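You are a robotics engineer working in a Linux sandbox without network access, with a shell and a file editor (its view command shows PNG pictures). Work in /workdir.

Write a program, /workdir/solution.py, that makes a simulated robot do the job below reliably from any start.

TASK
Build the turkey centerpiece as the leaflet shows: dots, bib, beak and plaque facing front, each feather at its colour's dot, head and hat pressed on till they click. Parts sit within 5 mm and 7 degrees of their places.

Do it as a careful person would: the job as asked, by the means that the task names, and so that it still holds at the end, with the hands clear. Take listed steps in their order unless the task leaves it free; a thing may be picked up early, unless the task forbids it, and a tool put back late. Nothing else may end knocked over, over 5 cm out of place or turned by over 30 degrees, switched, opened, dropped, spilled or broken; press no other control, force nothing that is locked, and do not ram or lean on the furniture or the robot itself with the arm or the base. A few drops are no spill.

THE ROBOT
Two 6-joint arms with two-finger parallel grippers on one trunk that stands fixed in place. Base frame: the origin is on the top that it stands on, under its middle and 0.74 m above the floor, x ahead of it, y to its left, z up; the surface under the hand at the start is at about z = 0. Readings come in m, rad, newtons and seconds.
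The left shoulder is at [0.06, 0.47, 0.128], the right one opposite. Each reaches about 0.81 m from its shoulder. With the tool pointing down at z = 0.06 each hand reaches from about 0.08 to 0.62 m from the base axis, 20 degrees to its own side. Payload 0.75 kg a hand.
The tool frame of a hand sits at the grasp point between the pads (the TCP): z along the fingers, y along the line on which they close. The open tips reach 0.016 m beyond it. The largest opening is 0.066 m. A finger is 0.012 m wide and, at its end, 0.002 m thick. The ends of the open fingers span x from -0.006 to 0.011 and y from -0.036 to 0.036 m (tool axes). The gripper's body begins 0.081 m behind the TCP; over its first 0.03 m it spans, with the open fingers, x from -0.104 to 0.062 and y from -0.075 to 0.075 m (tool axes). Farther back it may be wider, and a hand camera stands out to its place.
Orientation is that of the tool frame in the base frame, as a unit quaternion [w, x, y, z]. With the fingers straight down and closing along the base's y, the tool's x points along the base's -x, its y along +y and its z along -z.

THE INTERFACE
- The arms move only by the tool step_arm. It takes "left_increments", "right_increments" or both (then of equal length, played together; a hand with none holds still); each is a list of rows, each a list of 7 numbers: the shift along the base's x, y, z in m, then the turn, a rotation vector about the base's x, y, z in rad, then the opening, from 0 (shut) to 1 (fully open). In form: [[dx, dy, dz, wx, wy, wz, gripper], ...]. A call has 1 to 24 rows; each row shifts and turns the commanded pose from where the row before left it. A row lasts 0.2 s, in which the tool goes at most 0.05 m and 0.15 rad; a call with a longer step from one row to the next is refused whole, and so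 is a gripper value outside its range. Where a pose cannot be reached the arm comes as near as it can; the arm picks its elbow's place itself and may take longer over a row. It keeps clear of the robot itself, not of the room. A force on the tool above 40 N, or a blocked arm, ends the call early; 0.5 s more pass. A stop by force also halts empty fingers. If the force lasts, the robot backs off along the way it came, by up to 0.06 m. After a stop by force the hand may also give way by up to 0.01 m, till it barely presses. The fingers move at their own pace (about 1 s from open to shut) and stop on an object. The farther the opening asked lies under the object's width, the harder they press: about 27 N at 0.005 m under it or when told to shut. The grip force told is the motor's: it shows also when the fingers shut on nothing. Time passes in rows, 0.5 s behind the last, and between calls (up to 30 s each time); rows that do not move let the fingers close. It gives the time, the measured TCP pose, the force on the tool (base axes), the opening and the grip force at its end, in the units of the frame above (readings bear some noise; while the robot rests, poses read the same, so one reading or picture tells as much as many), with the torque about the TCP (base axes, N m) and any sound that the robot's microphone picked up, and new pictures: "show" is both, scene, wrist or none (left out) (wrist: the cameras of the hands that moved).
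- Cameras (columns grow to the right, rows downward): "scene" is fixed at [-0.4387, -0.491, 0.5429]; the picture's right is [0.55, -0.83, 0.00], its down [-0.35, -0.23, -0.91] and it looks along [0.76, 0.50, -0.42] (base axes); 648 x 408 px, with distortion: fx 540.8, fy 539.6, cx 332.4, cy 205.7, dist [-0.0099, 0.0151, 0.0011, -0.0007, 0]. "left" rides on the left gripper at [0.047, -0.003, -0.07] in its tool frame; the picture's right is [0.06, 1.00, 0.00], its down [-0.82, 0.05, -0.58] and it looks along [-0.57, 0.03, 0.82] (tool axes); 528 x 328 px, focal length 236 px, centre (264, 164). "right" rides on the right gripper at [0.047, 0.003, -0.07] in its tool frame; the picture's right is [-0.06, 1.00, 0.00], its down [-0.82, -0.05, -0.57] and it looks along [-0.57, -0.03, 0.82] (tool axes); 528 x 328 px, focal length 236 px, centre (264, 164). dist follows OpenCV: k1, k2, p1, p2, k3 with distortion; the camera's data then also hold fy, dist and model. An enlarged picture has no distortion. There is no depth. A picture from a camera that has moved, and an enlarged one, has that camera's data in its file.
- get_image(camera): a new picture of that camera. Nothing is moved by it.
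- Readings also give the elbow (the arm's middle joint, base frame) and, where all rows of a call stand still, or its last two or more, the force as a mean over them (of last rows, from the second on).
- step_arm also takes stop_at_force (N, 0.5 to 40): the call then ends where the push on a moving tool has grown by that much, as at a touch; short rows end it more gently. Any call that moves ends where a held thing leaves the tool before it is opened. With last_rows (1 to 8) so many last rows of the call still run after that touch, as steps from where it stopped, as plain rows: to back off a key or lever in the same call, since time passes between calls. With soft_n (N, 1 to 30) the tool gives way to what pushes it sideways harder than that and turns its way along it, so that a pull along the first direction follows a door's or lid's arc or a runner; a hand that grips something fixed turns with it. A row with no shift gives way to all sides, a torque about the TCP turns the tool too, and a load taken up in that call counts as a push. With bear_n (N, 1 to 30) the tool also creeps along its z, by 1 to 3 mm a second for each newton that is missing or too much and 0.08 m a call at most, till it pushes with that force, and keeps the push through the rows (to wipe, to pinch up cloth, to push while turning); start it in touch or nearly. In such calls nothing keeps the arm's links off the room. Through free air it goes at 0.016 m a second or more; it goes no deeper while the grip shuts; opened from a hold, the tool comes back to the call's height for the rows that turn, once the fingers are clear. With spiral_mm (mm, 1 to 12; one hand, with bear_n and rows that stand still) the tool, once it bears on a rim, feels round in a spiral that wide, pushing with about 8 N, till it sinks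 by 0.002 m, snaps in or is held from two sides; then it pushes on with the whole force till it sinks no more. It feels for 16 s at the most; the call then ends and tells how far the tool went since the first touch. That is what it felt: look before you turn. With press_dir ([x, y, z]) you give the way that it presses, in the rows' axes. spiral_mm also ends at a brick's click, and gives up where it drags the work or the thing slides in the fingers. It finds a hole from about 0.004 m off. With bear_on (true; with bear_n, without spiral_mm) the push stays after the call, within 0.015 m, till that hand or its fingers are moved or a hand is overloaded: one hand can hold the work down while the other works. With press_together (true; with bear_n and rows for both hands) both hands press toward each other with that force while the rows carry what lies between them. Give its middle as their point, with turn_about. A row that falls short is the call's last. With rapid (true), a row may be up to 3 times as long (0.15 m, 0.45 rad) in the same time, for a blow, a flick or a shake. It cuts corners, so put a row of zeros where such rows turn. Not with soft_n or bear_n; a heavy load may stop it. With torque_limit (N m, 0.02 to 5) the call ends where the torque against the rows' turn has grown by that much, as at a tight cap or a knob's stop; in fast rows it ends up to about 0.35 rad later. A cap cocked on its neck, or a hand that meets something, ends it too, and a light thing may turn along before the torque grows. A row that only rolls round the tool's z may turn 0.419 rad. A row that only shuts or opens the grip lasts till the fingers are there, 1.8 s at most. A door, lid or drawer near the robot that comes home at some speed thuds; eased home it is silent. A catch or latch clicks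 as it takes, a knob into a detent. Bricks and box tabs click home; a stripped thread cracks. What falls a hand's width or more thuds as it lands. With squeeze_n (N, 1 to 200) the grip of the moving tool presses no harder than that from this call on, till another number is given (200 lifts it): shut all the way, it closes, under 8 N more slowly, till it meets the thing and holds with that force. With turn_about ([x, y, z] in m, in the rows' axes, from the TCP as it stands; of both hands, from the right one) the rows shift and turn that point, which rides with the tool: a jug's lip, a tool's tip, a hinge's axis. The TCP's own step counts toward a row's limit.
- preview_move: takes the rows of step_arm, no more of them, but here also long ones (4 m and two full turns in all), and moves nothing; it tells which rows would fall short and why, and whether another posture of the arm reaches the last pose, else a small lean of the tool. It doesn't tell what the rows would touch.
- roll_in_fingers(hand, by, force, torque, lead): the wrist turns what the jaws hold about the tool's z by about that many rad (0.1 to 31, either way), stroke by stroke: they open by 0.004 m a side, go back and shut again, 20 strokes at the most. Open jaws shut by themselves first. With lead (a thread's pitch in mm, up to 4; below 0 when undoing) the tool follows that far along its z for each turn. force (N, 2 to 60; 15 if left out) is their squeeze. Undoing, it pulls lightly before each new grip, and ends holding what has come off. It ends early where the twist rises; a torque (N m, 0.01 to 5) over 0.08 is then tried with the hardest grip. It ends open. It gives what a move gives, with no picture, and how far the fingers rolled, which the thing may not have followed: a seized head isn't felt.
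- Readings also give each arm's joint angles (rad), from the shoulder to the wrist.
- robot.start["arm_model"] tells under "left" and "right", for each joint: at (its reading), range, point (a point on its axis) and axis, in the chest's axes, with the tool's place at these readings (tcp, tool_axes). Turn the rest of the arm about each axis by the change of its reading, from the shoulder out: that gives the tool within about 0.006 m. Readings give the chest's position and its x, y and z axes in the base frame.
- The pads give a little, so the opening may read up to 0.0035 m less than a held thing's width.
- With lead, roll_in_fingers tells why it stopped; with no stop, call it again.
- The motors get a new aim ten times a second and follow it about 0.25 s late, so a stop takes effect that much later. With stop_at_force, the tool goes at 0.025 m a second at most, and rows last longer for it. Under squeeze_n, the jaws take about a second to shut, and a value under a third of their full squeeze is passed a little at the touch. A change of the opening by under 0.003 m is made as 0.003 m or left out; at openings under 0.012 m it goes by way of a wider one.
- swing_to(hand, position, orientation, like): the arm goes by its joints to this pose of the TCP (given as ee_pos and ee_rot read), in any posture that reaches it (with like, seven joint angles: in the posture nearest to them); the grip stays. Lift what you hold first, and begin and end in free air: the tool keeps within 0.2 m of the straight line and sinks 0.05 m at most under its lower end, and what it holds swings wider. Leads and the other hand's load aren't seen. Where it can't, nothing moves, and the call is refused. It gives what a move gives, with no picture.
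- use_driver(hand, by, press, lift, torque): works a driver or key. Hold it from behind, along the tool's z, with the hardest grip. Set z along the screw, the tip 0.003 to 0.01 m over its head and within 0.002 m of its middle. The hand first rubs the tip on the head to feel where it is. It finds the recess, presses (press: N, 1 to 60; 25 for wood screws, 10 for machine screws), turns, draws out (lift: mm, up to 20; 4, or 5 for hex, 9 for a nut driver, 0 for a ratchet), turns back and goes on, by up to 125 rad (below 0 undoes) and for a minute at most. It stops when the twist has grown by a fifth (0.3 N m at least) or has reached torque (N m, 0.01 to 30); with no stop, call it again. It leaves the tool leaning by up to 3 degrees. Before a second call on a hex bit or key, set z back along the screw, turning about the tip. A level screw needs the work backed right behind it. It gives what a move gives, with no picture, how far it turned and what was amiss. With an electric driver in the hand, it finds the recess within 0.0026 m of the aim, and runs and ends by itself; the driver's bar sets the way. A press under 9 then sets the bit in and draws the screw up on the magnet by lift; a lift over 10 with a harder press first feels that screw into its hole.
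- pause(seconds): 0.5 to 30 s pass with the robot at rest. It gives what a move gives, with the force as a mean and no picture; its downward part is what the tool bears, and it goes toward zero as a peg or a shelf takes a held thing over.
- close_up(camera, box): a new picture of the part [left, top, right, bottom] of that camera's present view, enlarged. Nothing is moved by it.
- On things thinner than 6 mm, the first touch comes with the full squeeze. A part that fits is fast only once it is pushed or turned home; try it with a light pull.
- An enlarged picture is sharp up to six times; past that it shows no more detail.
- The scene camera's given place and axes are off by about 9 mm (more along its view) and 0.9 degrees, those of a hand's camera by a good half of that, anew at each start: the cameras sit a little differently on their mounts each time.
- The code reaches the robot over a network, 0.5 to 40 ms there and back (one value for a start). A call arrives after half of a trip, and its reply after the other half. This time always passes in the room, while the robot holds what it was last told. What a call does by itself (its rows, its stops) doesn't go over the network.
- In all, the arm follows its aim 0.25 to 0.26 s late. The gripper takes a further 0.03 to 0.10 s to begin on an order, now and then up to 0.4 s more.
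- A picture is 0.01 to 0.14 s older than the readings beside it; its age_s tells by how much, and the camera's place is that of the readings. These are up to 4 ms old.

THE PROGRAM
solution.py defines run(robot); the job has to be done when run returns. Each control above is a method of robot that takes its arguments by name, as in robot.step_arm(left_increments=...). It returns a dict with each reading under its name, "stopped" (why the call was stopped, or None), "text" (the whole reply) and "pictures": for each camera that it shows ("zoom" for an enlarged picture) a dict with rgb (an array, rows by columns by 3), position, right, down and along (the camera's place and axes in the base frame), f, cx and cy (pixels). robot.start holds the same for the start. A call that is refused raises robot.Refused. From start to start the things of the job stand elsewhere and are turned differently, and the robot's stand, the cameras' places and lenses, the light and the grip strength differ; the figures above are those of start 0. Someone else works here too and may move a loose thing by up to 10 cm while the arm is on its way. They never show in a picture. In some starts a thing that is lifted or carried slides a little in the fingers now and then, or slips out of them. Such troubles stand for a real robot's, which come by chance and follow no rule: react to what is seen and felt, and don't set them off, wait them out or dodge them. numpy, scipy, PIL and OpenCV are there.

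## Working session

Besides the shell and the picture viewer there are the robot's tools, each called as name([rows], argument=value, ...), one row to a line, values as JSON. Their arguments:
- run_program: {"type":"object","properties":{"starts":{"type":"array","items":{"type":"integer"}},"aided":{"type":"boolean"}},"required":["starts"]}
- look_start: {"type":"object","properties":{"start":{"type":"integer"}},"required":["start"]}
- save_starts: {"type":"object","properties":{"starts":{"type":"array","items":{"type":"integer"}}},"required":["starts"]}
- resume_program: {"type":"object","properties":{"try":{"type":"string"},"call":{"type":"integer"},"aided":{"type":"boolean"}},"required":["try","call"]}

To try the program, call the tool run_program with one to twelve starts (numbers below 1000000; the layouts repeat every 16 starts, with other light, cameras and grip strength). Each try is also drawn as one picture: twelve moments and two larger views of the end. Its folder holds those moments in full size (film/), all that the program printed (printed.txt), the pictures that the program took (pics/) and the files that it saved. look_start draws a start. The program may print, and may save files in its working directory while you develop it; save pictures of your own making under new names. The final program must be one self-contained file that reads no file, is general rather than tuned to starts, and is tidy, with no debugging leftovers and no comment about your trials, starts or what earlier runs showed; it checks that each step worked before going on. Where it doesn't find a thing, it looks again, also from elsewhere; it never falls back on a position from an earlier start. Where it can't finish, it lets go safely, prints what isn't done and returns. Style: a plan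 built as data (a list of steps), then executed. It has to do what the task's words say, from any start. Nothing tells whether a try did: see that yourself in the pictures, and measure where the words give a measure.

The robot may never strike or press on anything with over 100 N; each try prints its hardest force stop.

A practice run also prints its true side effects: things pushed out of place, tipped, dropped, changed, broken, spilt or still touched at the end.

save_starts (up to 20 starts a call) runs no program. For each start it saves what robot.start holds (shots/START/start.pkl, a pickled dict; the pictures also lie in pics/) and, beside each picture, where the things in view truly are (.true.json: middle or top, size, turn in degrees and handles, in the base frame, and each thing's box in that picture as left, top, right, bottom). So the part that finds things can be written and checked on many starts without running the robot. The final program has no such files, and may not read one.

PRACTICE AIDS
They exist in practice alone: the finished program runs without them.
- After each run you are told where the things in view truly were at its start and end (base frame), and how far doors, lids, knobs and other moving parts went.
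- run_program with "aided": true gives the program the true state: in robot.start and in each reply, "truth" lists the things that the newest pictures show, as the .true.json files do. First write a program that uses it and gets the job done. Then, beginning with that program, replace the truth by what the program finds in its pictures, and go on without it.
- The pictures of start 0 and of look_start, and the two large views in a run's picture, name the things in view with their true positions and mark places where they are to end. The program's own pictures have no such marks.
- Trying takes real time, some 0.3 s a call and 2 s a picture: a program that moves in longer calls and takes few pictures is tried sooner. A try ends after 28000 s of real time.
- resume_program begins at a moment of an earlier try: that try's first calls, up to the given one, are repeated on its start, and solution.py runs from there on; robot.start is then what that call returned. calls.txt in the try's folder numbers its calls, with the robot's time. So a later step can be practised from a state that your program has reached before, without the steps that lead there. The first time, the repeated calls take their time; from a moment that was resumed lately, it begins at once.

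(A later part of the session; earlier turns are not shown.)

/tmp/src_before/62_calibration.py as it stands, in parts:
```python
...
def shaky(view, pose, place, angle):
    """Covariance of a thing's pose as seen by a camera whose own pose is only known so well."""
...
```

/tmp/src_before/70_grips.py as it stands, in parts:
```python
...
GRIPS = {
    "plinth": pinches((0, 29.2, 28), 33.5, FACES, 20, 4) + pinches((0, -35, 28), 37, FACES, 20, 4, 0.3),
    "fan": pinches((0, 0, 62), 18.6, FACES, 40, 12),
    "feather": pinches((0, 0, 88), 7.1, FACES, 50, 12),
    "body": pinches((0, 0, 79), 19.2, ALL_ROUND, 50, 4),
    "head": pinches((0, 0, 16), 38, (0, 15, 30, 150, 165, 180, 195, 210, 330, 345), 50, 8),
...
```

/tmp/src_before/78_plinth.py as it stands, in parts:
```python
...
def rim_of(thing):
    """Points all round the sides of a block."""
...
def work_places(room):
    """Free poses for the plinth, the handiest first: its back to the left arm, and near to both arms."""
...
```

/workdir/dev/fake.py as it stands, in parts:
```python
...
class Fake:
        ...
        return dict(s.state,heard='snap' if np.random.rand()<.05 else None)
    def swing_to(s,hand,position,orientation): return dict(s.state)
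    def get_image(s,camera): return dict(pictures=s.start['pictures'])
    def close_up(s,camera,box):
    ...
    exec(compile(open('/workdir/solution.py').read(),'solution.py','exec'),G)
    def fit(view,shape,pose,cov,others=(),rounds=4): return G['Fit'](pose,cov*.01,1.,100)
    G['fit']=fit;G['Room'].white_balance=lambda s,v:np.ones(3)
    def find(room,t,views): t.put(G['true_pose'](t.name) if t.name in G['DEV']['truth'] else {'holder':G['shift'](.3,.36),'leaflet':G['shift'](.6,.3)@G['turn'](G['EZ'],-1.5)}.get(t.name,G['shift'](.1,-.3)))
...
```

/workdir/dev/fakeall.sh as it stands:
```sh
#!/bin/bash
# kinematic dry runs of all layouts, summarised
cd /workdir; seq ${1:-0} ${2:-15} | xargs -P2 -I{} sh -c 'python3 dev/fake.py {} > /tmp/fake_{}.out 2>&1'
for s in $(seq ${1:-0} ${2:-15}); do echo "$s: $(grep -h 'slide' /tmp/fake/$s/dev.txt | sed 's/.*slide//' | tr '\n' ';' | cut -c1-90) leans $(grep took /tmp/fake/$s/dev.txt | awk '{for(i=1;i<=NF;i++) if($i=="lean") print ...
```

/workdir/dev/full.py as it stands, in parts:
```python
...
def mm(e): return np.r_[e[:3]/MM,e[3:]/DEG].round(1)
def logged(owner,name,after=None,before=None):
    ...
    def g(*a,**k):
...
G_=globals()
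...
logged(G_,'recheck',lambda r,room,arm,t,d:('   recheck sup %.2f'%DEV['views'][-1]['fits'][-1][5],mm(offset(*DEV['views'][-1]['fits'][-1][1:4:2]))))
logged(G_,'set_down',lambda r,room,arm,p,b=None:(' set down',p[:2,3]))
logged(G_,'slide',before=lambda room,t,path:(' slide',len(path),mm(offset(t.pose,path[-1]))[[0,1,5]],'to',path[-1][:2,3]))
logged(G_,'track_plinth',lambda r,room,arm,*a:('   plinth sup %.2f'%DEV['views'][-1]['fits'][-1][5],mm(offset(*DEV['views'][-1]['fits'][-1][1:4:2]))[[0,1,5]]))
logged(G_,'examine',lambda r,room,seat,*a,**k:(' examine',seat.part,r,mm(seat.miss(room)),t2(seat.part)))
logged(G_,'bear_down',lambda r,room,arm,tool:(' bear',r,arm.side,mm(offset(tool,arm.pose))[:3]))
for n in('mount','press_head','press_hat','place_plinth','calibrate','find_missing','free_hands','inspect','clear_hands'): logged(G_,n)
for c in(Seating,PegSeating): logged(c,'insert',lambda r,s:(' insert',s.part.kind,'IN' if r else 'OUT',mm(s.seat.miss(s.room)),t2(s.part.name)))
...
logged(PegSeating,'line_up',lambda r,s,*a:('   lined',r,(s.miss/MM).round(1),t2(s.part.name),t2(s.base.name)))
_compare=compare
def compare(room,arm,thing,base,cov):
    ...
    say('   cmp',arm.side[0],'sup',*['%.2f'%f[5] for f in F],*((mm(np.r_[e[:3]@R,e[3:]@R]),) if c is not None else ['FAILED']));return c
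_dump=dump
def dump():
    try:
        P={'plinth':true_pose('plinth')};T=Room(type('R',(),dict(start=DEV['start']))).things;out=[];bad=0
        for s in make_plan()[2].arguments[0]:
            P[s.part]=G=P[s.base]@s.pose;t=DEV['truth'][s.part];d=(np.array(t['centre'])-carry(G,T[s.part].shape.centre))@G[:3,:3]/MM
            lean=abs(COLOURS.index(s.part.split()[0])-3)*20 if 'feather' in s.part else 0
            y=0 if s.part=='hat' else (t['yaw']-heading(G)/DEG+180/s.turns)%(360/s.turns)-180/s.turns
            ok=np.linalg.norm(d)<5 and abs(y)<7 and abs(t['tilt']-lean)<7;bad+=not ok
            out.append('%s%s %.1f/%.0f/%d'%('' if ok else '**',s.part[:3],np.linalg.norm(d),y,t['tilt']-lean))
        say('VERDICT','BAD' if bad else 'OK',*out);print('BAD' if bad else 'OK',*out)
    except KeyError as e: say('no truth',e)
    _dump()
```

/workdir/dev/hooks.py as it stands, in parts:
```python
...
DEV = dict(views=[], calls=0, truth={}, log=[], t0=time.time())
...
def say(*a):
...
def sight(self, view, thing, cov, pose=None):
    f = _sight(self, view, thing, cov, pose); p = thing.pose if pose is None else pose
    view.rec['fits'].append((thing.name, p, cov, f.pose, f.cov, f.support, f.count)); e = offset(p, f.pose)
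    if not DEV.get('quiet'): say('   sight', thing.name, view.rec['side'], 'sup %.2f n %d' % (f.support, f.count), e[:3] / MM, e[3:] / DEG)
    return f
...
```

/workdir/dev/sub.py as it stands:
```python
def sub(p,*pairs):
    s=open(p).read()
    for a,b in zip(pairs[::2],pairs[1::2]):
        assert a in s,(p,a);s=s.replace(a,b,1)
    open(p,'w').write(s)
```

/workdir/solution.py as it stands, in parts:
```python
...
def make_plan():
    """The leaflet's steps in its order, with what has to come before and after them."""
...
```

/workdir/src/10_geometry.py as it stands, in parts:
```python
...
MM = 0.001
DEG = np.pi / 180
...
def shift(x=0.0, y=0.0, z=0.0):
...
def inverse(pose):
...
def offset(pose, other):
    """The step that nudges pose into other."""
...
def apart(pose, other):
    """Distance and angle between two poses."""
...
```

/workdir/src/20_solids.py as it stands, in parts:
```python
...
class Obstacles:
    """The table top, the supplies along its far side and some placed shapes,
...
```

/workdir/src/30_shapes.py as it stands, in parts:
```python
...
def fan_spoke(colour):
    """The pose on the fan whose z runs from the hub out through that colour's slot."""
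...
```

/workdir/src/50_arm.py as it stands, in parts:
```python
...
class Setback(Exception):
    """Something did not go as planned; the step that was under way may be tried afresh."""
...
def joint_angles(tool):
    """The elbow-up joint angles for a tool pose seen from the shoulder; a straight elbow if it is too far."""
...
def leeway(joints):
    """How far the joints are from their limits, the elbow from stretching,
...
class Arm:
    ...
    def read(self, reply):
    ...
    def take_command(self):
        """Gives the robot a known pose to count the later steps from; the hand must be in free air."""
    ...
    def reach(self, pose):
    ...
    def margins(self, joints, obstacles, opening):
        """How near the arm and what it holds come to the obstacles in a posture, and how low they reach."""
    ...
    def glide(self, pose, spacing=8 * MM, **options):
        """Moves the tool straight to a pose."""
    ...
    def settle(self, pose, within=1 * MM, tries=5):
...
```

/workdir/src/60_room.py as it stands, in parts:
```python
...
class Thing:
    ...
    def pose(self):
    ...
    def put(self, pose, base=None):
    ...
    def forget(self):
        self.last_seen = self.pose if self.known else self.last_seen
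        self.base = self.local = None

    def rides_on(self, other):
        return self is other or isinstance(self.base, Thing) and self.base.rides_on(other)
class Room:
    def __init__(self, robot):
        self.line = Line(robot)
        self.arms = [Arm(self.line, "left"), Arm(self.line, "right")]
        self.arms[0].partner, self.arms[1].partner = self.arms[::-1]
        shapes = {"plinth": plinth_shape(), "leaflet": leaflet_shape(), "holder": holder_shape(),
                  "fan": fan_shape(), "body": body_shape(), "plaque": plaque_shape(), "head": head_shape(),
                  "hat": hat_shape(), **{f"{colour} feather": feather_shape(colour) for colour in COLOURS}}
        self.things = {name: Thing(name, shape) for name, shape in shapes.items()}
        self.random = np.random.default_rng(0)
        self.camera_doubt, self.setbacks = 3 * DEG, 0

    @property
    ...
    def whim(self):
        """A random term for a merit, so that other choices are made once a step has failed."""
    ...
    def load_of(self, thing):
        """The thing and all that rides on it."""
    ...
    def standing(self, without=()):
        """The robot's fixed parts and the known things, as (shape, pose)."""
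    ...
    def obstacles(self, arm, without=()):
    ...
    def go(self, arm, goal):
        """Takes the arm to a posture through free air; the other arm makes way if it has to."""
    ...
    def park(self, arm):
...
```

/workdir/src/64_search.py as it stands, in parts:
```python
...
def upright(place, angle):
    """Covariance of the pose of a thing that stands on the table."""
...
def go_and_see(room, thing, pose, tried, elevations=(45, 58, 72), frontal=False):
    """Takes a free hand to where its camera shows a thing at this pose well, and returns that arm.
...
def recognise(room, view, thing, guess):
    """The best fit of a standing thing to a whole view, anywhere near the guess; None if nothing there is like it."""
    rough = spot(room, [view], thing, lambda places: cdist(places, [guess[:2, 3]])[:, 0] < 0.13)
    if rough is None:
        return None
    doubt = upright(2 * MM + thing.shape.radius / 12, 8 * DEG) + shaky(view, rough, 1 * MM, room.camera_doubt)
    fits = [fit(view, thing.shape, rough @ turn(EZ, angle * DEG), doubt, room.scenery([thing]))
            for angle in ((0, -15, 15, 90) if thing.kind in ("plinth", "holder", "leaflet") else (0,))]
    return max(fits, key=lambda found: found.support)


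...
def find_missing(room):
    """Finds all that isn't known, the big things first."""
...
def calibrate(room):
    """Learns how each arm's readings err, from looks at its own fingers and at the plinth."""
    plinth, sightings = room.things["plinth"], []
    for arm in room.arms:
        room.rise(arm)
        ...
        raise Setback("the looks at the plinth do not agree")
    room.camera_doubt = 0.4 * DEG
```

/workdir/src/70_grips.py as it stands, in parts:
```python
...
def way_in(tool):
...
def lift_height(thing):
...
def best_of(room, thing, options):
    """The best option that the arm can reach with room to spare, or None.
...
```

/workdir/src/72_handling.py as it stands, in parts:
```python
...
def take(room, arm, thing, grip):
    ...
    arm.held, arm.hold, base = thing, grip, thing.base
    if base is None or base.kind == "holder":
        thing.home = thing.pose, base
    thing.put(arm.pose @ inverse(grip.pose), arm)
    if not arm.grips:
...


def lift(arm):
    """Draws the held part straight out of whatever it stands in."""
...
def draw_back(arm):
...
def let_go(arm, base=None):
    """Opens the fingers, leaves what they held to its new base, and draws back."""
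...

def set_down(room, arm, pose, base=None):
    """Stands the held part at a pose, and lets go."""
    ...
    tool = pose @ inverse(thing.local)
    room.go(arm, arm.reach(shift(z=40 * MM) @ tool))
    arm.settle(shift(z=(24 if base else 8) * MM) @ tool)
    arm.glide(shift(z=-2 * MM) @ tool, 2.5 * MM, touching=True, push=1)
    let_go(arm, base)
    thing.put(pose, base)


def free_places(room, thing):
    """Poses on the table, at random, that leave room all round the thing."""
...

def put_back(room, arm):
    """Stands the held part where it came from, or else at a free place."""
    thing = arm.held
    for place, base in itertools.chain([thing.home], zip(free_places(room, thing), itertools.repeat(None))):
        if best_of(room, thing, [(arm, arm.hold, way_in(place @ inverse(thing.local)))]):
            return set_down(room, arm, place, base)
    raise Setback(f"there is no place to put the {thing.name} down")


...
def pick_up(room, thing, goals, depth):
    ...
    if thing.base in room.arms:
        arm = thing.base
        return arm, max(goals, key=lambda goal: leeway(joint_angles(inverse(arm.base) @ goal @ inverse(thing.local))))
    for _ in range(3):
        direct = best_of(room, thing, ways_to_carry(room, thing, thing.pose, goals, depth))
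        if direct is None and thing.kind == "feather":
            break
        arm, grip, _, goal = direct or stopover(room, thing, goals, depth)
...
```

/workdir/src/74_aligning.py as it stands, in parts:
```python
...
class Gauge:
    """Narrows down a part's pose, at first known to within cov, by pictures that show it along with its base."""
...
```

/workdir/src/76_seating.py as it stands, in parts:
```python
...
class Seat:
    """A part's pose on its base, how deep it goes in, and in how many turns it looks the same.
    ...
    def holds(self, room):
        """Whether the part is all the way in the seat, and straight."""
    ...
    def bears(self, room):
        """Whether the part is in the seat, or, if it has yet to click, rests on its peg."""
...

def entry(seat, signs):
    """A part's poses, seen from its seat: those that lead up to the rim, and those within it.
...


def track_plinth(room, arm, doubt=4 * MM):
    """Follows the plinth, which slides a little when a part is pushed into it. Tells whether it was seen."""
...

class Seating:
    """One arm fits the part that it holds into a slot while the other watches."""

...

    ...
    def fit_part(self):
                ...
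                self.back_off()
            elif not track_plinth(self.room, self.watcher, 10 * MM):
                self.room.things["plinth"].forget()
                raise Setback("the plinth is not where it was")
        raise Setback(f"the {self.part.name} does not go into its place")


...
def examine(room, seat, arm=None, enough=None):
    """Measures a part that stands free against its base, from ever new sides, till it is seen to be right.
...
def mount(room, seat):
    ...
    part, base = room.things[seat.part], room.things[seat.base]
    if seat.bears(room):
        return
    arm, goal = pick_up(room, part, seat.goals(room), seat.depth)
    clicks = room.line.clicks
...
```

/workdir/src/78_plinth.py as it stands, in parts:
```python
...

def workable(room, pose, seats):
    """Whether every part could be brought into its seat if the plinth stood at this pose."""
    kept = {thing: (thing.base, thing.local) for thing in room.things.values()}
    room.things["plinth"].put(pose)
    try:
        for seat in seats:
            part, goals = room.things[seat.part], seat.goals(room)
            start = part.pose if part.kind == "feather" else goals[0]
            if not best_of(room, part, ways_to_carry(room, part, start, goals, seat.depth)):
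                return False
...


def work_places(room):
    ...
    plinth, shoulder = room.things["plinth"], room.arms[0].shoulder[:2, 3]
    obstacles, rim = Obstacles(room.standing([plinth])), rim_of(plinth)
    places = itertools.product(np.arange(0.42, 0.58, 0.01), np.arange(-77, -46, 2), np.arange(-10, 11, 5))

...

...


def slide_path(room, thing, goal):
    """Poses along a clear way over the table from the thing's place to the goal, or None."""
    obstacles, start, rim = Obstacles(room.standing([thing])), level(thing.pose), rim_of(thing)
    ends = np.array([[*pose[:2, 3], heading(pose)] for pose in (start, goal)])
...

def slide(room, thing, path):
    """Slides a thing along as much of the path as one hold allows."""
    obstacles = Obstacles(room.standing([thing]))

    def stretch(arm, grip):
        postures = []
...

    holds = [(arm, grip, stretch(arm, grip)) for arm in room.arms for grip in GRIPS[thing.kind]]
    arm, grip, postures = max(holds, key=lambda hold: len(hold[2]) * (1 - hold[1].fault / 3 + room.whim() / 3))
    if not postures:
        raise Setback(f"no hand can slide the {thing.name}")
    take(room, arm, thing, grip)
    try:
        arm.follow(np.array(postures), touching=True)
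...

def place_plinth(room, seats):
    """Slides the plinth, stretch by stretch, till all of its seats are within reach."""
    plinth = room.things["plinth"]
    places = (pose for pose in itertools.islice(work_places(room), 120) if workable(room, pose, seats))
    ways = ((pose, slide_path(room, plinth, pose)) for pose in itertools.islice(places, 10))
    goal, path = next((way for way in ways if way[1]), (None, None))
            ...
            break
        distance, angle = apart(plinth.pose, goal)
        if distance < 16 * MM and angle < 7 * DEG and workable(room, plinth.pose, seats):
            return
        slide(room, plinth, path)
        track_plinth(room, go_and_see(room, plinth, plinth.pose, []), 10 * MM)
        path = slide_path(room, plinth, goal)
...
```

```bash
cd /workdir && cat > src/80_plan.py <<'EOF'


# ---------------------------------------------------------------- the plan, and carrying it out

TRIES_PER_STEP = 6


@dataclass
class Step:
    job: str
    action: object
    seat: Seat = None

    def do(self, room):
        self.action(room, self.seat) if self.seat else self.action(room)


def inspect(room):
    """Does afresh the steps for any part that is known to be amiss, and looks the turkey over, part by part."""
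    plinth = room.things["plinth"]
    find_missing(room)
    for step in PLAN:
        if step.seat and not step.seat.holds(room):
            step.do(room)
    arm = go_and_see(room, plinth, plinth.pose, [], (35, 45), frontal=True)
    confirm_plinth(room, arm)
    for seat in SEATS:
        examine(room, seat, arm)
    amiss = [seat.part for seat in SEATS if not seat.holds(room)]
    if amiss:
        raise Setback("out of place: " + ", ".join(amiss))


def clear_hands(room):
    """Puts down whatever is still held, and takes the hands away from the work."""
    for arm in room.arms:
        if arm.held:
            put_back(room, arm, elsewhere=room.setbacks > 1)
        room.park(arm)


PLAN = [
    Step("learn how the arms and cameras err", calibrate),
    Step("find the kit", find_missing),
    Step("turn the plinth to where both hands reach it", place_plinth),
    Step("stand the fan in the plinth", mount, FAN),
    *[Step(f"put the {seat.part} in at its dot", mount, seat) for seat in FEATHERS],
    Step("stand the body in the plinth", mount, BODY),
    Step("set the head on", mount, HEAD),
    Step("press the head home", press_head, HEAD),
    Step("set the hat on", mount, HAT),
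    Step("press the hat home", press_hat, HAT),
    Step("stand the plaque in the plinth", mount, PLAQUE),
    Step("look the turkey over", inspect),
    Step("take the hands away", clear_hands),
]


def free_hands(room):
    """After a setback: notes what has slipped away, and gets the hands out of the work, the empty ones first."""
    for arm in sorted(room.arms, key=lambda arm: arm.held is not None):
        if arm.held and not arm.grips:
            arm.held.forget()
            arm.held = None
        with suppress(Setback):
            if arm.margins(arm.joints, room.obstacles(arm), arm.opening)[0] < 8 * MM:
                lift(arm) if arm.held else draw_back(arm)
        with suppress(Setback):
            arm.take_command()
            if not arm.held and room.calibrated:
                room.park(arm)


def carry_out(room, step):
    """Does one step, afresh after each setback; tells whether it got done."""
    for room.setbacks in range(TRIES_PER_STEP):
        try:
            step.do(room)
            return True
        except Setback as setback:
            print(f"Setback at '{step.job}': {setback}.")
            free_hands(room)
    return False


def run(robot):
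    room = Room(robot)
    undone = list(itertools.dropwhile(lambda step: carry_out(room, step), PLAN[:-1]))
    if not carry_out(room, PLAN[-1]):
        undone.append(PLAN[-1])
    print("Not done: " + "; ".join(step.job for step in undone) if undone else "The turkey is built.")
EOF
cat > /tmp/e.py <<'EOF'
exec(open('/workdir/dev/sub.py').read())
sub('src/60_room.py',
'''        self.camera_doubt, self.setbacks = 3 * DEG, 0
''','''        self.calibrated, self.work_place, self.setbacks = False, None, 0
''',
'''        self.base = self.local = None

    def rides_on''','''        self.base, self.local, self.clicked = None, None, False

    def rides_on''')
sub('src/64_search.py',
'''    doubt = upright(2 * MM + thing.shape.radius / 12, 8 * DEG) + shaky(view, rough, 1 * MM, room.camera_doubt)
''','''    doubt = upright(2 * MM + thing.shape.radius / 12, 8 * DEG)
    doubt += shaky(view, rough, 1 * MM, (0.4 if room.calibrated else 3) * DEG)
''',
'''    room.camera_doubt = 0.4 * DEG''','''    room.calibrated = True''')
sub('src/72_handling.py',
'''    if base is None or base.kind == "holder":
        thing.home = thing.pose, base
''','''    if base is None or base.kind == "holder":
        thing.home = thing.pose
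''',
'''def set_down(room, arm, pose, base=None):''','''def set_down(room, arm, pose):''',
'''    room.go(arm, arm.reach(shift(z=40 * MM) @ tool))
    arm.settle(shift(z=(24 if base else 8) * MM) @ tool)
    arm.glide(shift(z=-2 * MM) @ tool, 2.5 * MM, touching=True, push=1)
    let_go(arm, base)
    thing.put(pose, base)
''','''    room.go(arm, arm.reach(shift(z=lift_height(thing) + 10 * MM) @ tool))
    arm.settle(shift(z=lift_height(thing) - 22 * MM) @ tool)
    arm.glide(shift(z=-2 * MM) @ tool, 2.5 * MM, touching=True, push=1)
    if thing.pose[2, 3] > pose[2, 3] + 7 * MM:
        raise Setback(f"something is in the way of putting the {thing.name} down")
    let_go(arm)
    thing.put(pose)
''',
'''def put_back(room, arm):
    """Stands the held part where it came from, or else at a free place."""
    thing = arm.held
    for place, base in itertools.chain([thing.home], zip(free_places(room, thing), itertools.repeat(None))):
        if best_of(room, thing, [(arm, arm.hold, way_in(place @ inverse(thing.local)))]):
            return set_down(room, arm, place, base)
    raise Setback(f"there is no place to put the {thing.name} down")
''','''def put_back(room, arm, elsewhere=False):
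    """Stands the held part where it came from, or else at a free place."""
    thing = arm.held
    if thing.kind == "feather" and not elsewhere:
        return set_down(room, arm, thing.home)
    for place in itertools.chain([] if elsewhere else [thing.home], free_places(room, thing)):
        if best_of(room, thing, [(arm, arm.hold, way_in(shift(z=5 * MM) @ place @ inverse(thing.local)))]):
            return set_down(room, arm, place)
    raise Setback(f"there is no place to put the {thing.name} down")
''',
'''        arm = thing.base
        return arm, max(goals, key=lambda goal: leeway(joint_angles(inverse(arm.base) @ goal @ inverse(thing.local))))
''','''        arm = thing.base
        eases = [leeway(joint_angles(inverse(arm.base) @ goal @ inverse(thing.local))) for goal in goals]
        if max(eases) > 0 and room.setbacks != 3:
            return arm, goals[np.argmax(eases)]
        put_back(room, arm)
''')
sub('src/76_seating.py',
'''def entry(seat, signs):''','''FAN = Seat("fan", "plinth", shift(0, 56 * MM, 21 * MM), 11 * MM, foot=(66, 9.3))
FEATHERS = [Seat(f"{colour} feather", "fan", fan_spoke(colour) @ shift(z=43 * MM), 23 * MM, turns=2)
            for colour in ("yellow", "green", "orange", "red", "purple", "teal", "pink")]
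BODY = Seat("body", "plinth", shift(0, -2 * MM, 21 * MM), 11 * MM, foot=(20, 14))
HEAD = Seat("head", "body", shift(z=84 * MM), 7 * MM, clicks=True)
HAT = Seat("hat", "head", shift(z=35.7 * MM), 7 * MM, turns=24, clicks=True)
PLAQUE = Seat("plaque", "plinth", shift(0, -60 * MM, 21 * MM), 11 * MM, foot=(60, 6))
SEATS = [FAN, *FEATHERS, BODY, HEAD, HAT, PLAQUE]


def entry(seat, signs):''',
'''class Seating:
''','''def confirm_plinth(room, arm):
    """Follows the plinth over a longer way, and gives it up for lost if it isn't seen."""
    if not track_plinth(room, arm, 10 * MM):
        room.things["plinth"].forget()
        raise Setback("the plinth is not where it was")


class Seating:
''',
'''            elif not track_plinth(self.room, self.watcher, 10 * MM):
                self.room.things["plinth"].forget()
                raise Setback("the plinth is not where it was")
''','''            else:
                confirm_plinth(self.room, self.watcher)
''',
'''    if seat.bears(room):
        return
    arm, goal''','''    place_plinth(room)
    if part.clicked or seat.bears(room):
        return
    arm, goal''')
sub('src/78_plinth.py',
'''def workable(room, pose, seats):
    """Whether every part could be brought into its seat if the plinth stood at this pose."""
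    kept = {thing: (thing.base, thing.local) for thing in room.things.values()}
    room.things["plinth"].put(pose)
    try:
        for seat in seats:
            part, goals = room.things[seat.part], seat.goals(room)
            start = part.pose if part.kind == "feather" else goals[0]
''','''def workable(room, pose):
    """Whether every part that is still to come could be brought into its seat if the plinth stood at this pose."""
    plinth, kept = room.things["plinth"], {thing: (thing.base, thing.local) for thing in room.things.values()}
    plinth.put(pose)
    try:
        for seat in [seat for seat in SEATS if not room.things[seat.part].rides_on(plinth)]:
            part, goals = room.things[seat.part], seat.goals(room)
            start = part.pose if part.kind == "feather" else goals[0]
''',
'''    obstacles, rim = Obstacles(room.standing([plinth])), rim_of(plinth)''','''    obstacles, rim = Obstacles(room.standing(room.load_of(plinth))), rim_of(plinth)''',
'''    obstacles, start, rim = Obstacles(room.standing([thing])), level''','''    obstacles, start, rim = Obstacles(room.standing(room.load_of(thing))), level''',
'''    obstacles = Obstacles(room.standing([thing]))

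    def stretch''','''    obstacles = Obstacles(room.standing(room.load_of(thing)))

    def stretch''',
'''    holds = [(arm, grip, stretch(arm, grip)) for arm in room.arms for grip in GRIPS[thing.kind]]
    arm, grip, postures = max(holds, key=lambda hold: len(hold[2]) * (1 - hold[1].fault / 3 + room.whim() / 3))
    if not postures:
        raise Setback(f"no hand can slide the {thing.name}")
''','''    holds = [(arm, grip, stretch(arm, grip)) for arm in room.arms for grip in GRIPS[thing.kind]
             if best_of(room, thing, [(arm, grip, way_in(thing.pose @ grip.pose))])]
    if not any(postures for _, _, postures in holds):
        raise Setback(f"no hand can slide the {thing.name}")
    arm, grip, postures = max(holds, key=lambda hold: len(hold[2]) * (1 - hold[1].fault / 3 + room.whim() / 3))
''',
'''def place_plinth(room, seats):
    """Slides the plinth, stretch by stretch, till all of its seats are within reach."""
    plinth = room.things["plinth"]
    places = (pose for pose in itertools.islice(work_places(room), 120) if workable(room, pose, seats))
''','''def is_near(pose, other, distance, angle):
    return other is not None and np.all(np.array(apart(pose, other)) < (distance, angle))


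def place_plinth(room):
    """Sees to it that the plinth stands where all of its seats are within reach, sliding it stretch by stretch."""
    plinth = room.things["plinth"]
    find_missing(room)
    if is_near(plinth.pose, room.work_place, 30 * MM, 12 * DEG):
        return
    for arm in room.arms:
        if arm.held:
            put_back(room, arm)
    if len(room.load_of(plinth)) > 1 and workable(room, plinth.pose):
        room.work_place = plinth.pose
        return
    places = (pose for pose in itertools.islice(work_places(room), 120) if workable(room, pose))
''',
'''        distance, angle = apart(plinth.pose, goal)
        if distance < 16 * MM and angle < 7 * DEG and workable(room, plinth.pose, seats):
            return
''','''        if is_near(plinth.pose, goal, 16 * MM, 7 * DEG) and workable(room, plinth.pose):
            room.work_place = plinth.pose
            return
''',
'''        track_plinth(room, go_and_see(room, plinth, plinth.pose, []), 10 * MM)''','''        confirm_plinth(room, go_and_see(room, plinth, plinth.pose, []))''')
# dev files
sub('dev/hooks.py','f.support, f.count))','f.support, f.noise))',"'sup %.2f n %d' % (f.support, f.count)","'sup %.2f' % f.support")
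s=open('dev/full.py').read()
a=s.index('_compare=compare');b=s.index('_dump=dump')
s=s[:a]+'''_glook=Gauge.look
def glook(g,arm):
    p=g.part.pose;n=g.looks;_glook(g,arm);R=p[:3,:3];e=offset(p,g.part.pose);F=DEV['views'][-1]['fits']
    say('   cmp',arm.side[0],'sup',*['%.2f'%f[5] for f in F],mm(np.r_[e[:3]@R,e[3:]@R]),'' if g.looks>n else 'UNCOUNTED')
Gauge.look=glook
'''+s[b:]
s=s.replace('make_plan()[2].arguments[0]','SEATS').replace("seat.part,r,mm(","seat.part,mm(").replace("lambda r,room,arm,p,b=None:","lambda r,room,arm,p:")
s=s.replace("for n in('mount','press_head','press_hat','place_plinth','calibrate','find_missing','free_hands','inspect','clear_hands'): logged(G_,n)","logged(Step,'do');logged(G_,'free_hands');logged(G_,'put_back',before=lambda room,arm,**k:(' put back',arm.held.name))")
open('dev/full.py','w').write(s)
sub('dev/fake.py',"G['Fit'](pose,cov*.01,1.,100)","G['Fit'](pose,cov*.01,cov*.01,1.)")
EOF
python3 /tmp/e.py && grep -n "make_plan\|camera_doubt" -r dev src | head; ./build.sh dev/hooks.py dev/full.py && time dev/fakeall.sh 0 3
```

```text
dev/lineups.py:3:S=all_shapes();SEATS={s.part:s for s in make_plan()[2].arguments[0]}
dev/g2.py:5:    room.camera_doubt=(2.5 if t.kind=='plinth' else .4)*DEG
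dev/places.py:3:room=layout(int(sys.argv[1]));seats=make_plan()[2].arguments[0];plinth=room.things['plinth']
0:  16 [106.4 -23.   -4. ] to [0.31 0.05]; leans l0 r30 l20 l0 l10 l10 l0 l30 l0 l20 r30 r20 r20 r0  [626] cpu 39 s, wall 40 s
      1 Setback at 'learn how the arms and cameras err': the right arm did not get to where it was sent.
      1 Setback at 'put the yellow feather in at its dot': the right arm did not get to where it was sent.
      1 Setback at 'put the green feather in at its dot': the left arm did not get to where it was sent.
      3 Setback at 'put the green feather in at its dot': the right arm did not get to where it was sent.
1:  leans  [243] cpu 5 s, wall 5 s
      6 Setback at 'learn how the arms and cameras err': the right arm did not get to where it was sent.
      1 Not done: learn how the arms and cameras err; find the kit; turn the plinth to where both hands reach it; stand the fan in the pli
2:  48 [ -32.8   53.3 -158. ] to [ 0.23 -0.02]; leans r0 r0 l0 l0 l0 l20 l50 l10 l20 r20 r0 r0 r0 r20  [608] cpu 46 s, wall 47 s
      1 Setback at 'learn how the arms and cameras err': the left arm did not get to where it was sent.
      2 Setback at 'put the yellow feather in at its dot': the left arm did not get to where it was sent.
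      1 Setback at 'put the green feather in at its dot': the left arm did not get to where it was sent.
3:  leans  [129] cpu 3 s, wall 3 s
      6 Setback at 'learn how the arms and cameras err': the right arm did not get to where it was sent.
      1 Not done: learn how the arms and cameras err; find the kit; turn the plinth to where both hands reach it; stand the fan in the pli
real	0m53.609s
user	1m27.948s
sys	0m5.136s
```

```bash
cd /workdir && cat > /tmp/e.py <<'EOF'
exec(open('/workdir/dev/sub.py').read())
sub('dev/fake.py',"    def swing_to(s,hand,position,orientation): return dict(s.state)","    def swing_to(s,hand,position,orientation):\n        s.state[hand+'_ee_pos']=position;s.state[hand+'_ee_rot']=orientation;return dict(s.state)",
"    G['fit']=fit;","    G['LOAD_DROOP']=G['LOAD_DROOP']*0;G['fit']=fit;")
sub('dev/lineups.py','SEATS={s.part:s for s in make_plan()[2].arguments[0]}','SEATS={s.part:s for s in SEATS}')
EOF
python3 /tmp/e.py; time dev/fakeall.sh 0 15
```

```text
0:  16 [106.4 -23.   -4. ] to [0.31 0.05]; leans l0 r30 l0 l0 l0 l0 l30 l0 l20 r30 r20 r20 r0  [501] cpu 31 s, wall 33 s
1:  48 [-11.9 -51.4 157. ] to [0.34 0.07]; leans l0 r30 l0 l0 l10 l0 l20 l0 l20 r10 r30 r30 l0 r30 r20  [588] cpu 35 s, wall 36 s
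2:  48 [ -32.8   53.3 -158. ] to [ 0.23 -0.02]; leans r0 r0 l0 l0 l0 l20 l50 l10 l20 r20 r0 r0 r20  [483] cpu 42 s, wall 42 s
3:  54 [-72.6  64.  178. ] to [0.31 0.05]; 11 [-12.6  11.1  30.8] to [0.31 0.05]; leans r10 l0 r30 l0 l0 l0 l0 l30 l0 l40 l10 r20 r20 r20  [515] cpu 31 s, wall 31 s
4:  43 [ -22.6  -62.  -141. ] to [0.31 0.05]; leans l0 r0 r30 l0 l0 l0 l0 l30 l0 l20 r20 r20 l0 r20 r20  [545] cpu 30 s, wall 30 s
5:  41 [  37.3  -40.  -132. ] to [0.31 0.05]; leans l0 r20 l0 l0 l0 l0 l30 l0 l20 r20 r20 l0 r20 r10  [527] cpu 30 s, wall 30 s
6:  21 [ -6.  48. -58.] to [ 0.23 -0.01]; leans r0 r10 l0 l20 l0 l20 l50 l0 l20 r10 r0 r0 r0 r20  [514] cpu 36 s, wall 35 s
7:  18 [-46.6   2.  -49. ] to [0.31 0.05]; leans l0 r30 l0 l0 l0 l0 l30 l0 l20 r20 r20 r20 r20  [492] cpu 26 s, wall 26 s
8:  19 [ 50.3 -99.1  29. ] to [0.31 0.05]; leans l0 r30 l0 l0 l0 l0 l30 l0 l20 r30 r20 r20 r20  [487] cpu 26 s, wall 26 s
9:  40 [  55.5   40.  -129. ] to [0.25 0.02]; leans l0 r10 l0 l0 l0 l20 l40 l0 l20 r10 r10 l0 r10 r20  [523] cpu 33 s, wall 32 s
10:  13 [ 13.3  67.1 -23. ] to [0.31 0.05]; leans l0 r20 l0 l10 l10 l0 l20 l0 l40 r30 r20 r20 r20  [488] cpu 28 s, wall 28 s
11:  35 [-87.4  30.6 106. ] to [0.3  0.04]; leans l10 r20 l0 l10 l0 l0 l40 l0 l20 r20 r10 r40 r20 r20  [505] cpu 30 s, wall 30 s
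12:  42 [-74.6  77.8 134. ] to [0.31 0.05]; leans r0 r10 l20 l0 l0 l0 l0 l30 l0 l20 r20 r20 r20 r20  [517] cpu 30 s, wall 30 s
13:  27 [-129.6  136.8   26. ] to [ 0.23 -0.03]; leans r0 r0 l0 l0 l0 l30 l50 l10 l20 r10 r0 r0 r20  [532] cpu 43 s, wall 43 s
14:  12 [70.6 15.8 -4. ] to [0.31 0.05]; leans l0 r30 l0 l0 l0 l0 l30 l0 l20 l10 r20 r20 r20  [486] cpu 26 s, wall 26 s
15:  22 [-71.5 129.1 -26. ] to [0.25 0.02]; leans r0 r20 l0 l0 l0 l30 l40 l0 l20 r10 r10 l0 r10 r20  [570] cpu 44 s, wall 43 s
real	4m46.570s
user	8m16.501s
sys	0m25.690s
```

run_program(starts=[1,6,9,7], aided=true)

```text
start 1: the program ran to its end; ended at 2896 s after 1273 calls; force stops 0; side effects: none; picture: runs/023_start1/film.png
truly, at the start (base frame, m): turkey plinth middle [0.353, 0.12, 0.016], turned -122.0 degrees; tail fan middle [0.411, -0.227, 0.041], turned -81.0 degrees; purple feather middle [0.322, 0.404, 0.066], turned -83.0 degrees; red feather middle [0.236, 0.362, 0.066], turned -83.0 degrees; orange feather middle [0.217, 0.479, 0.066], turned -83.0 degrees; yellow feather middle [0.329, 0.342, 0.066], turned -83.0 degrees; green feather middle [0.243, 0.301, 0.066], turned -83.0 degrees; teal feather middle [0.315, 0.465, 0.066], turned -83.0 degrees; pink feather middle [0.229, 0.424, 0.066], turned -83.0 degrees; turkey body middle [0.468, -0.095, 0.045], turned -152.0 degrees; thanks plaque middle [0.234, -0.115, 0.018], turned -124.0 degrees; turkey head middle [0.325, -0.114, 0.021], turned -76.0 degrees; pilgrim hat middle [0.308, -0.264, 0.014], turned -33.0 degrees; feather holder middle [0.277, 0.398, 0.013], turned -83.0 degrees; turkey leaflet middle [0.636, 0.509, 0.133], turned -81.0 degrees; yellow tempera bottle middle [0.735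, -0.35, 0.071], turned 0.0 degrees
truly, at the end (base frame, m): turkey plinth middle [0.336, 0.069, 0.016], turned 30.0 degrees; tail fan middle [0.307, 0.117, 0.062], turned 30.0 degrees; purple feather middle [0.228, 0.073, 0.087], turned -150.0 degrees; red feather middle [0.248, 0.084, 0.115], turned -150.0 degrees; orange feather middle [0.275, 0.098, 0.133], turned 30.0 degrees; yellow feather middle [0.31, 0.118, 0.14], turned 30.0 degrees; green feather middle [0.34, 0.136, 0.133], turned 30.0 degrees; teal feather middle [0.367, 0.152, 0.115], turned 30.0 degrees; pink feather middle [0.386, 0.162, 0.087], turned -150.0 degrees; turkey body middle [0.336, 0.067, 0.066], turned 30.0 degrees; thanks plaque middle [0.365, 0.017, 0.039], turned 30.0 degrees; turkey head middle [0.339, 0.063, 0.126], turned 30.0 degrees; pilgrim hat middle [0.336, 0.067, 0.154], turned -104.0 degrees; feather holder middle [0.276, 0.398, 0.013], turned -83.0 degrees; turkey leaflet middle [0.636, 0.509, 0.133], turned -81.0 degrees
Setback at 'find the kit': the plaque is nowhere to be seen.
Setback at 'find the kit': the plaque is nowhere to be seen.
Setback at 'find the kit': the plaque is nowhere to be seen.
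Setback at 'look the turkey over': the fan is gone from its place.
Setback at 'look the turkey over': the purple feather is not in the holder.
Setback at 'look the turkey over': the purple feather is not in the holder.
Setback at 'look the turkey over': the purple feather is not in the holder.
Setback at 'look the turkey over': the purple feather is not in the holder.
Setback at 'look the turkey over': the purple feather is not in the holder.
Not done: look the turkey over
OK fan 1.1/0/0 yel 2.1/0/3 gre 1.9/0/3 ora 3.3/0/3 red 3.0/0/3 pur 3.4/0/3 tea 2.5/0/3 pin 1.7/0/3 bod 1.3/0/0 hea 0.5/0/0 hat 1.0/0/0 pla 1.0/0/0

start 6: the program ran to its end; ended at 1688 s after 737 calls; force stops 0; side effects: none; picture: runs/023_start6/film.png
truly, at the start (base frame, m): turkey plinth middle [0.232, -0.06, 0.016], turned 77.0 degrees; tail fan middle [0.467, -0.275, 0.041], turned -121.0 degrees; purple feather middle [0.284, 0.232, 0.066], turned -79.0 degrees; red feather middle [0.202, 0.185, 0.066], turned -79.0 degrees; orange feather middle [0.178, 0.306, 0.066], turned -79.0 degrees; yellow feather middle [0.296, 0.171, 0.066], turned -79.0 degrees; green feather middle [0.214, 0.124, 0.066], turned -79.0 degrees; teal feather middle [0.272, 0.293, 0.066], turned -79.0 degrees; pink feather middle [0.19, 0.246, 0.066], turned -79.0 degrees; turkey body middle [0.067, -0.124, 0.045], turned 23.0 degrees; thanks plaque middle [0.195, -0.292, 0.018], turned -79.0 degrees; turkey head middle [0.275, -0.402, 0.021], turned -108.0 degrees; pilgrim hat middle [0.392, -0.414, 0.014], turned -21.0 degrees; feather holder middle [0.24, 0.224, 0.013], turned -79.0 degrees; turkey leaflet middle [0.548, 0.352, 0.133], turned -82.0 degrees
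truly, at the end (base frame, m): turkey plinth middle [0.223, -0.009, 0.016], turned 19.0 degrees; tail fan middle [0.204, 0.043, 0.062], turned 19.0 degrees; purple feather middle [0.118, 0.013, 0.087], turned -161.0 degrees; red feather middle [0.139, 0.022, 0.115], turned -161.0 degrees; orange feather middle [0.169, 0.03, 0.133], turned -161.0 degrees; yellow feather middle [0.206, 0.045, 0.141], turned 19.0 degrees; green feather middle [0.239, 0.056, 0.133], turned 19.0 degrees; teal feather middle [0.268, 0.067, 0.115], turned 19.0 degrees; pink feather middle [0.289, 0.075, 0.087], turned 19.0 degrees; turkey body middle [0.224, -0.011, 0.066], turned 20.0 degrees; thanks plaque middle [0.243, -0.066, 0.039], turned 19.0 degrees; turkey head middle [0.225, -0.016, 0.126], turned 21.0 degrees; pilgrim hat middle [0.224, -0.011, 0.154], turned -53.0 degrees; turkey leaflet middle [0.548, 0.352, 0.133], turned -82.0 degrees
Setback at 'turn the plinth to where both hands reach it': the plinth is not where it was.
Setback at 'look the turkey over': the fan is gone from its place.
Setback at 'look the turkey over': the purple feather is not in the holder.
Setback at 'look the turkey over': the purple feather is not in the holder.
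Setback at 'look the turkey over': the purple feather is not in the holder.
Setback at 'look the turkey over': the purple feather is not in the holder.
Setback at 'look the turkey over': the purple feather is not in the holder.
Not done: look the turkey over
OK fan 1.2/0/0 yel 2.2/0/3 gre 1.3/0/3 ora 3.7/0/3 red 3.5/0/3 pur 3.7/0/3 tea 1.9/0/3 pin 2.5/0/3 bod 0.6/1/0 hea 0.6/2/0 hat 0.4/0/0 pla 0.5/0/0

start 9: the program ran to its end; ended at 1777 s after 769 calls; force stops 0; side effects: none; picture: runs/023_start9/film.png
truly, at the start (base frame, m): turkey plinth middle [0.196, -0.021, 0.016], turned 152.0 degrees; tail fan middle [0.46, -0.201, 0.041], turned -126.0 degrees; purple feather middle [0.446, 0.264, 0.066], turned -87.0 degrees; red feather middle [0.358, 0.229, 0.066], turned -87.0 degrees; orange feather middle [0.352, 0.353, 0.066], turned -87.0 degrees; yellow feather middle [0.45, 0.202, 0.066], turned -87.0 degrees; green feather middle [0.361, 0.167, 0.066], turned -87.0 degrees; teal feather middle [0.443, 0.326, 0.066], turned -87.0 degrees; pink feather middle [0.355, 0.291, 0.066], turned -87.0 degrees; turkey body middle [0.192, -0.19, 0.045], turned -78.0 degrees; thanks plaque middle [0.084, -0.301, 0.018], turned -56.0 degrees; turkey head middle [0.207, -0.266, 0.021], turned -69.0 degrees; pilgrim hat middle [0.298, -0.354, 0.014], turned 129.0 degrees; feather holder middle [0.402, 0.262, 0.013], turned -87.0 degrees; turkey leaflet middle [0.618, 0.199, 0.133], turned -87.0 degrees; red tempera bottle middle [0.705, -0.36, 0.071], turned 0.0 degrees
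truly, at the end (base frame, m): turkey plinth middle [0.266, 0.021, 0.016], turned 31.0 degrees; tail fan middle [0.236, 0.069, 0.062], turned 32.0 degrees; purple feather middle [0.159, 0.022, 0.087], turned -148.0 degrees; red feather middle [0.178, 0.033, 0.115], turned -148.0 degrees; orange feather middle [0.204, 0.049, 0.133], turned -148.0 degrees; yellow feather middle [0.238, 0.07, 0.14], turned 32.0 degrees; green feather middle [0.268, 0.089, 0.133], turned 32.0 degrees; teal feather middle [0.294, 0.105, 0.115], turned 32.0 degrees; pink feather middle [0.313, 0.117, 0.087], turned 32.0 degrees; turkey body middle [0.267, 0.019, 0.066], turned 31.0 degrees; thanks plaque middle [0.297, -0.03, 0.039], turned 31.0 degrees; feather holder middle [0.402, 0.262, 0.013], turned -87.0 degrees; yellow tempera bottle middle [0.685, -0.45, 0.071], turned 0.0 degrees
Setback at 'look the turkey over': the fan is gone from its place.
Setback at 'look the turkey over': the purple feather is not in the holder.
Setback at 'look the turkey over': the purple feather is not in the holder.
Setback at 'look the turkey over': the purple feather is not in the holder.
Setback at 'look the turkey over': the purple feather is not in the holder.
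Setback at 'look the turkey over': the purple feather is not in the holder.
Not done: look the turkey over
OK fan 1.2/1/0 yel 1.4/1/3 gre 2.1/1/3 ora 3.7/1/3 red 3.4/1/3 pur 2.7/1/3 tea 2.2/1/3 pin 2.6/1/3 bod 0.5/0/0 hea 0.6/0/0 hat 0.3/0/0 pla 0.4/0/0

start 7: the program ran to its end; ended at 1709 s after 769 calls; force stops 0; side effects: none; picture: runs/023_start7/film.png
truly, at the start (base frame, m): turkey plinth middle [0.359, 0.048, 0.016], turned 80.0 degrees; tail fan middle [0.485, -0.281, 0.041], turned -57.0 degrees; purple feather middle [0.326, 0.332, 0.066], turned -87.0 degrees; red feather middle [0.238, 0.296, 0.066], turned -87.0 degrees; orange feather middle [0.231, 0.419, 0.066], turned -87.0 degrees; yellow feather middle [0.329, 0.27, 0.066], turned -87.0 degrees; green feather middle [0.241, 0.234, 0.066], turned -87.0 degrees; teal feather middle [0.322, 0.394, 0.066], turned -87.0 degrees; pink feather middle [0.234, 0.357, 0.066], turned -87.0 degrees; thanks plaque middle [0.097, -0.174, 0.018], turned -94.0 degrees; turkey head middle [0.395, -0.252, 0.021], turned -8.0 degrees; pilgrim hat middle [0.313, -0.361, 0.014], turned -98.0 degrees; feather holder middle [0.281, 0.329, 0.013], turned -87.0 degrees; turkey leaflet middle [0.62, 0.316, 0.133], turned -88.0 degrees; yellow tempera bottle middle [0.685, -0.45, 0.071], turned 0.0 degrees; brown tempera bottle middle [0.705, -0.54, 0.071], turned 0.0 degrees
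truly, at the end (base frame, m): turkey plinth middle [0.316, 0.05, 0.016], turned 38.0 degrees; tail fan middle [0.282, 0.094, 0.062], turned 37.0 degrees; purple feather middle [0.209, 0.04, 0.087], turned -143.0 degrees; red feather middle [0.228, 0.053, 0.115], turned -143.0 degrees; orange feather middle [0.252, 0.072, 0.133], turned -143.0 degrees; yellow feather middle [0.284, 0.096, 0.14], turned 37.0 degrees; green feather middle [0.312, 0.117, 0.133], turned 37.0 degrees; teal feather middle [0.336, 0.136, 0.115], turned 37.0 degrees; pink feather middle [0.354, 0.149, 0.087], turned 37.0 degrees; turkey body middle [0.318, 0.048, 0.066], turned 38.0 degrees; thanks plaque middle [0.353, 0.003, 0.039], turned 38.0 degrees; turkey head middle [0.321, 0.045, 0.126], turned 37.0 degrees; pilgrim hat middle [0.318, 0.049, 0.154], turned 33.0 degrees; feather holder middle [0.28, 0.329, 0.013], turned -87.0 degrees; turkey leaflet middle [0.62, 0.316, 0.133], turned -88.0 degrees; yellow tempera bottle middle [0.685, -0.45, 0.071], turned 0.0 degrees
Setback at 'stand the fan in the plinth': the right arm was stopped: stopped in row 6 (right hand): the held thing left the tool; the commanded pose is now the measured one.
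Setback at 'look the turkey over': the fan is gone from its place.
Setback at 'look the turkey over': the purple feather is not in the holder.
Setback at 'look the turkey over': the purple feather is not in the holder.
Setback at 'look the turkey over': the purple feather is not in the holder.
Setback at 'look the turkey over': the purple feather is not in the holder.
Setback at 'look the turkey over': the purple feather is not in the holder.
Not done: look the turkey over
OK fan 0.5/-1/0 yel 3.1/-1/3 gre 3.1/-1/3 ora 2.0/-1/3 red 1.8/-1/3 pur 2.9/-1/3 tea 2.9/-1/3 pin 2.8/-1/3 bod 0.8/0/0 hea 0.9/-1/0 hat 1.0/0/0 pla 0.3/0/0
```

```bash
cd /workdir && grep -A14 "== look the" runs/023_start6/dev.txt | cut -c1-140; echo; grep -B12 -A25 "left the tool" runs/023_start7/dev.txt | cut -c1-150; echo; grep "identify plaque" runs/023_start1/dev.txt | cut -c1-100
```

```text
[619] == look the turkey over t 1370 cpu 64
[624]    plinth sup 0.67 [ 1.1  0.3 -0.2]
[625]    cmp r sup 0.69 0.56 0.57 [-0.2 -0.1 -0.3 -0.3  0.   0.3] UNCOUNTED
[627]    cmp r sup 0.69 0.60 0.58 [ 0.  -0.3  0.2  0.1  0.1  0.2] UNCOUNTED
[629]    cmp r sup 0.85 0.42 0.43 [0. 0. 0. 0. 0. 0.] UNCOUNTED
[632]    cmp r sup 0.72 0.54 0.54 [-0.   0.4 -0.   0.1  0.1 -0.2] UNCOUNTED
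[634]    cmp r sup 0.72 0.54 0.56 [ 0.  -0.2  0.2  0.1 -0.  -0.2] UNCOUNTED
[634] !! SETBACK in examine : the fan is gone from its place
[651] !! SETBACK in do : the purple feather is not in the holder
[658]  identify holder [0.24 0.22] True sup 0.99
[673] !! SETBACK in do : the purple feather is not in the holder
[681]  identify holder [0.24 0.22] True sup 0.98
[693] !! SETBACK in do : the purple feather is not in the holder
[699]  identify holder [0.24 0.22] True sup 0.99
[713] !! SETBACK in do : the purple feather is not in the holder

[139]  identify head [ 0.39 -0.25] True sup 0.91
[142]  identify hat [ 0.31 -0.36] True sup 0.96
[142] == turn the plinth to where both hands reach it t 316 cpu 22
[142]  slide 17 [-46.3   0.9 -48.4] to [0.31 0.05]
[147]    recheck sup 0.98 [-0.2  0.5  0.5 -0.2 -0.1 -0.1]
[149]    recheck sup 0.96 [-0.1  0.1  0.3 -0.1  0.1  0.1]
[152]  took plinth left lean 0 op 33.6
[160]    plinth sup 1.00 [3.1 0.9 6.1]
[160] == stand the fan in the plinth t 354 cpu 27
[166]    recheck sup 0.83 [-2.1 -1.9  0.8  0.3  0.1 -0.2]
[168]    recheck sup 0.77 [ 0.2 -0.3 -0.6 -0.  -0.   0.1]
[171]  took fan right lean 30 op 18.1
[173] !! SETBACK in do : the right arm was stopped: stopped in row 6 (right hand): the held thing left the tool; the commanded pose is now the measure
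[181]  identify fan [ 0.53 -0.21] True sup 0.82
[185]    recheck sup 0.87 [-1.7 -0.8  0.8  0.4  0.2 -0.2]
[187]    recheck sup 0.74 [ 0.2 -0.4 -0.4  0.  -0.1  0.1]
[193]  took fan right lean 30 op 18.0
[200]    cmp l sup 0.88 0.73 [-0.4 -0.2 -1.2  0.2  0.5 -0.1] 
[203]    cmp l sup 0.75 0.82 [ 0.1 -0.  -0.4 -0.2 -0.4 -0. ] 
[204]    cmp r sup 0.87 0.60 0.60 [-0.1 -0.1 -0.1  0.1 -0.1  0.1] 
[210]  insert fan IN [-1.7 -1.5  0.7  0.1 -0.1  0.3] fan [282, 94, 62] y37.0 t0
[214]    plinth sup 0.75 [-0.4 -2.8  0.5]
[215]    cmp l sup 0.78 0.79 [-0.3 -0.1  0.3  0.1  0.5 -0.5] 
[215]  examine fan [-0.3 -0.1  0.3  0.1  0.5 -0.5] fan [282, 95, 62] y37.0 t0
[215] == put the yellow feather in at its dot t 468 cpu 30
[220]    recheck sup 0.89 [-0.3  1.1  0.5  1.4  0.7  1.1]
[222]    recheck sup 0.89 [ 1.7 -0.   2.8 -0.8 -0.9  1. ]
[224]  took yellow feather left lean 0 op 6.9
[232]    cmp r sup 0.60 0.56 0.66 [-1.1 -3.2 -1.1  3.  -0.2  0.6] UNCOUNTED
[237]    cmp r sup 0.83 0.88 [ 0.5  2.2 -2.1 -2.2  0.3 -0.4] 
[238]    cmp l sup 0.76 0.71 [ 0.2 -0.2 -0.1 -0.5 -0.4  0.3] 
[244]  insert feather IN [-0.  -1.9  1.4 -0.7 -0.  -0. ] yellow [282, 95, 141] y37.0 t0
[248]    plinth sup 0.86 [ 0.2  1.1 -0.1]
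[249]    cmp r sup 0.85 0.95 [-0.1 -0.1  0.7  0.1  0.8 -0.6] 
[249]  examine yellow feather [-0.1 -0.1  0.7  0.1  0.8 -0.6] yellow [282, 95, 141] y37.0 t1
[249] == put the green feather in at its dot t 545 cpu 32
[255]    recheck sup 0.84 [ 1.2  1.2  3.7  0.8 -0.4  6.8]
[257]    recheck sup 0.86 [-0.8 -0.1 -0.3 -0.1  0.3 -0.1]

[143]  identify plaque [ 0.68 -0.66] False sup 0.10
[150]  identify plaque [ 0.25 -0.65] False sup 0.34
[156]  identify plaque [ 0.6  -0.66] False sup 0.13
[186]  identify plaque [ 0.6  -0.65] False sup 0.12
[194]  identify plaque [ 0.68 -0.64] False sup 0.10
[201]  identify plaque [ 0.52 -0.66] False sup 0.34
[228]  identify plaque [ 0.69 -0.66] False sup 0.09
[235]  identify plaque [ 0.61 -0.66] False sup 0.16
[242]  identify plaque [ 0.53 -0.66] False sup 0.35
[277]  identify plaque [ 0.52 -0.65] False sup 0.14
[284]  identify plaque [ 0.62 -0.66] False sup 0.18
[292]  identify plaque [ 0.7  -0.64] False sup 0.13
[321]  identify plaque [ 0.68 -0.66] False sup 0.10
[328]  identify plaque [ 0.6  -0.66] False sup 0.14
[334]  identify plaque [ 0.52 -0.66] False sup 0.14
[366]  identify plaque [ 0.74 -0.66] False sup 0.13
[374]  identify plaque [ 0.62 -0.66] False sup 0.10
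[381]  identify plaque [ 0.54 -0.66] False sup 0.32
[411]  identify plaque [ 0.7  -0.66] False sup 0.09
[418]  identify plaque [ 0.61 -0.66] False sup 0.09
[425]  identify plaque [ 0.48 -0.66] False sup 0.37
[455]  identify plaque [ 0.62 -0.66] False sup 0.39
[462]  identify plaque [ 0.7  -0.65] False sup 0.11
[470]  identify plaque [ 0.53 -0.65] False sup 0.39
[499]  identify plaque [ 0.4  -0.66] False sup 0.34
[506]  identify plaque [ 0.63 -0.66] False sup 0.39
[513]  identify plaque [ 0.71 -0.65] False sup 0.33
[546]  identify plaque [ 0.6  -0.66] False sup 0.10
[554]  identify plaque [ 0.68 -0.65] False sup 0.34
[562]  identify plaque [ 0.52 -0.66] False sup 0.14
[589]  identify plaque [ 0.62 -0.66] False sup 0.14
[596]  identify plaque [ 0.7  -0.66] False sup 0.15
[602]  identify plaque [ 0.54 -0.66] False sup 0.31
[628]  identify plaque [ 0.24 -0.12] True sup 0.99
```

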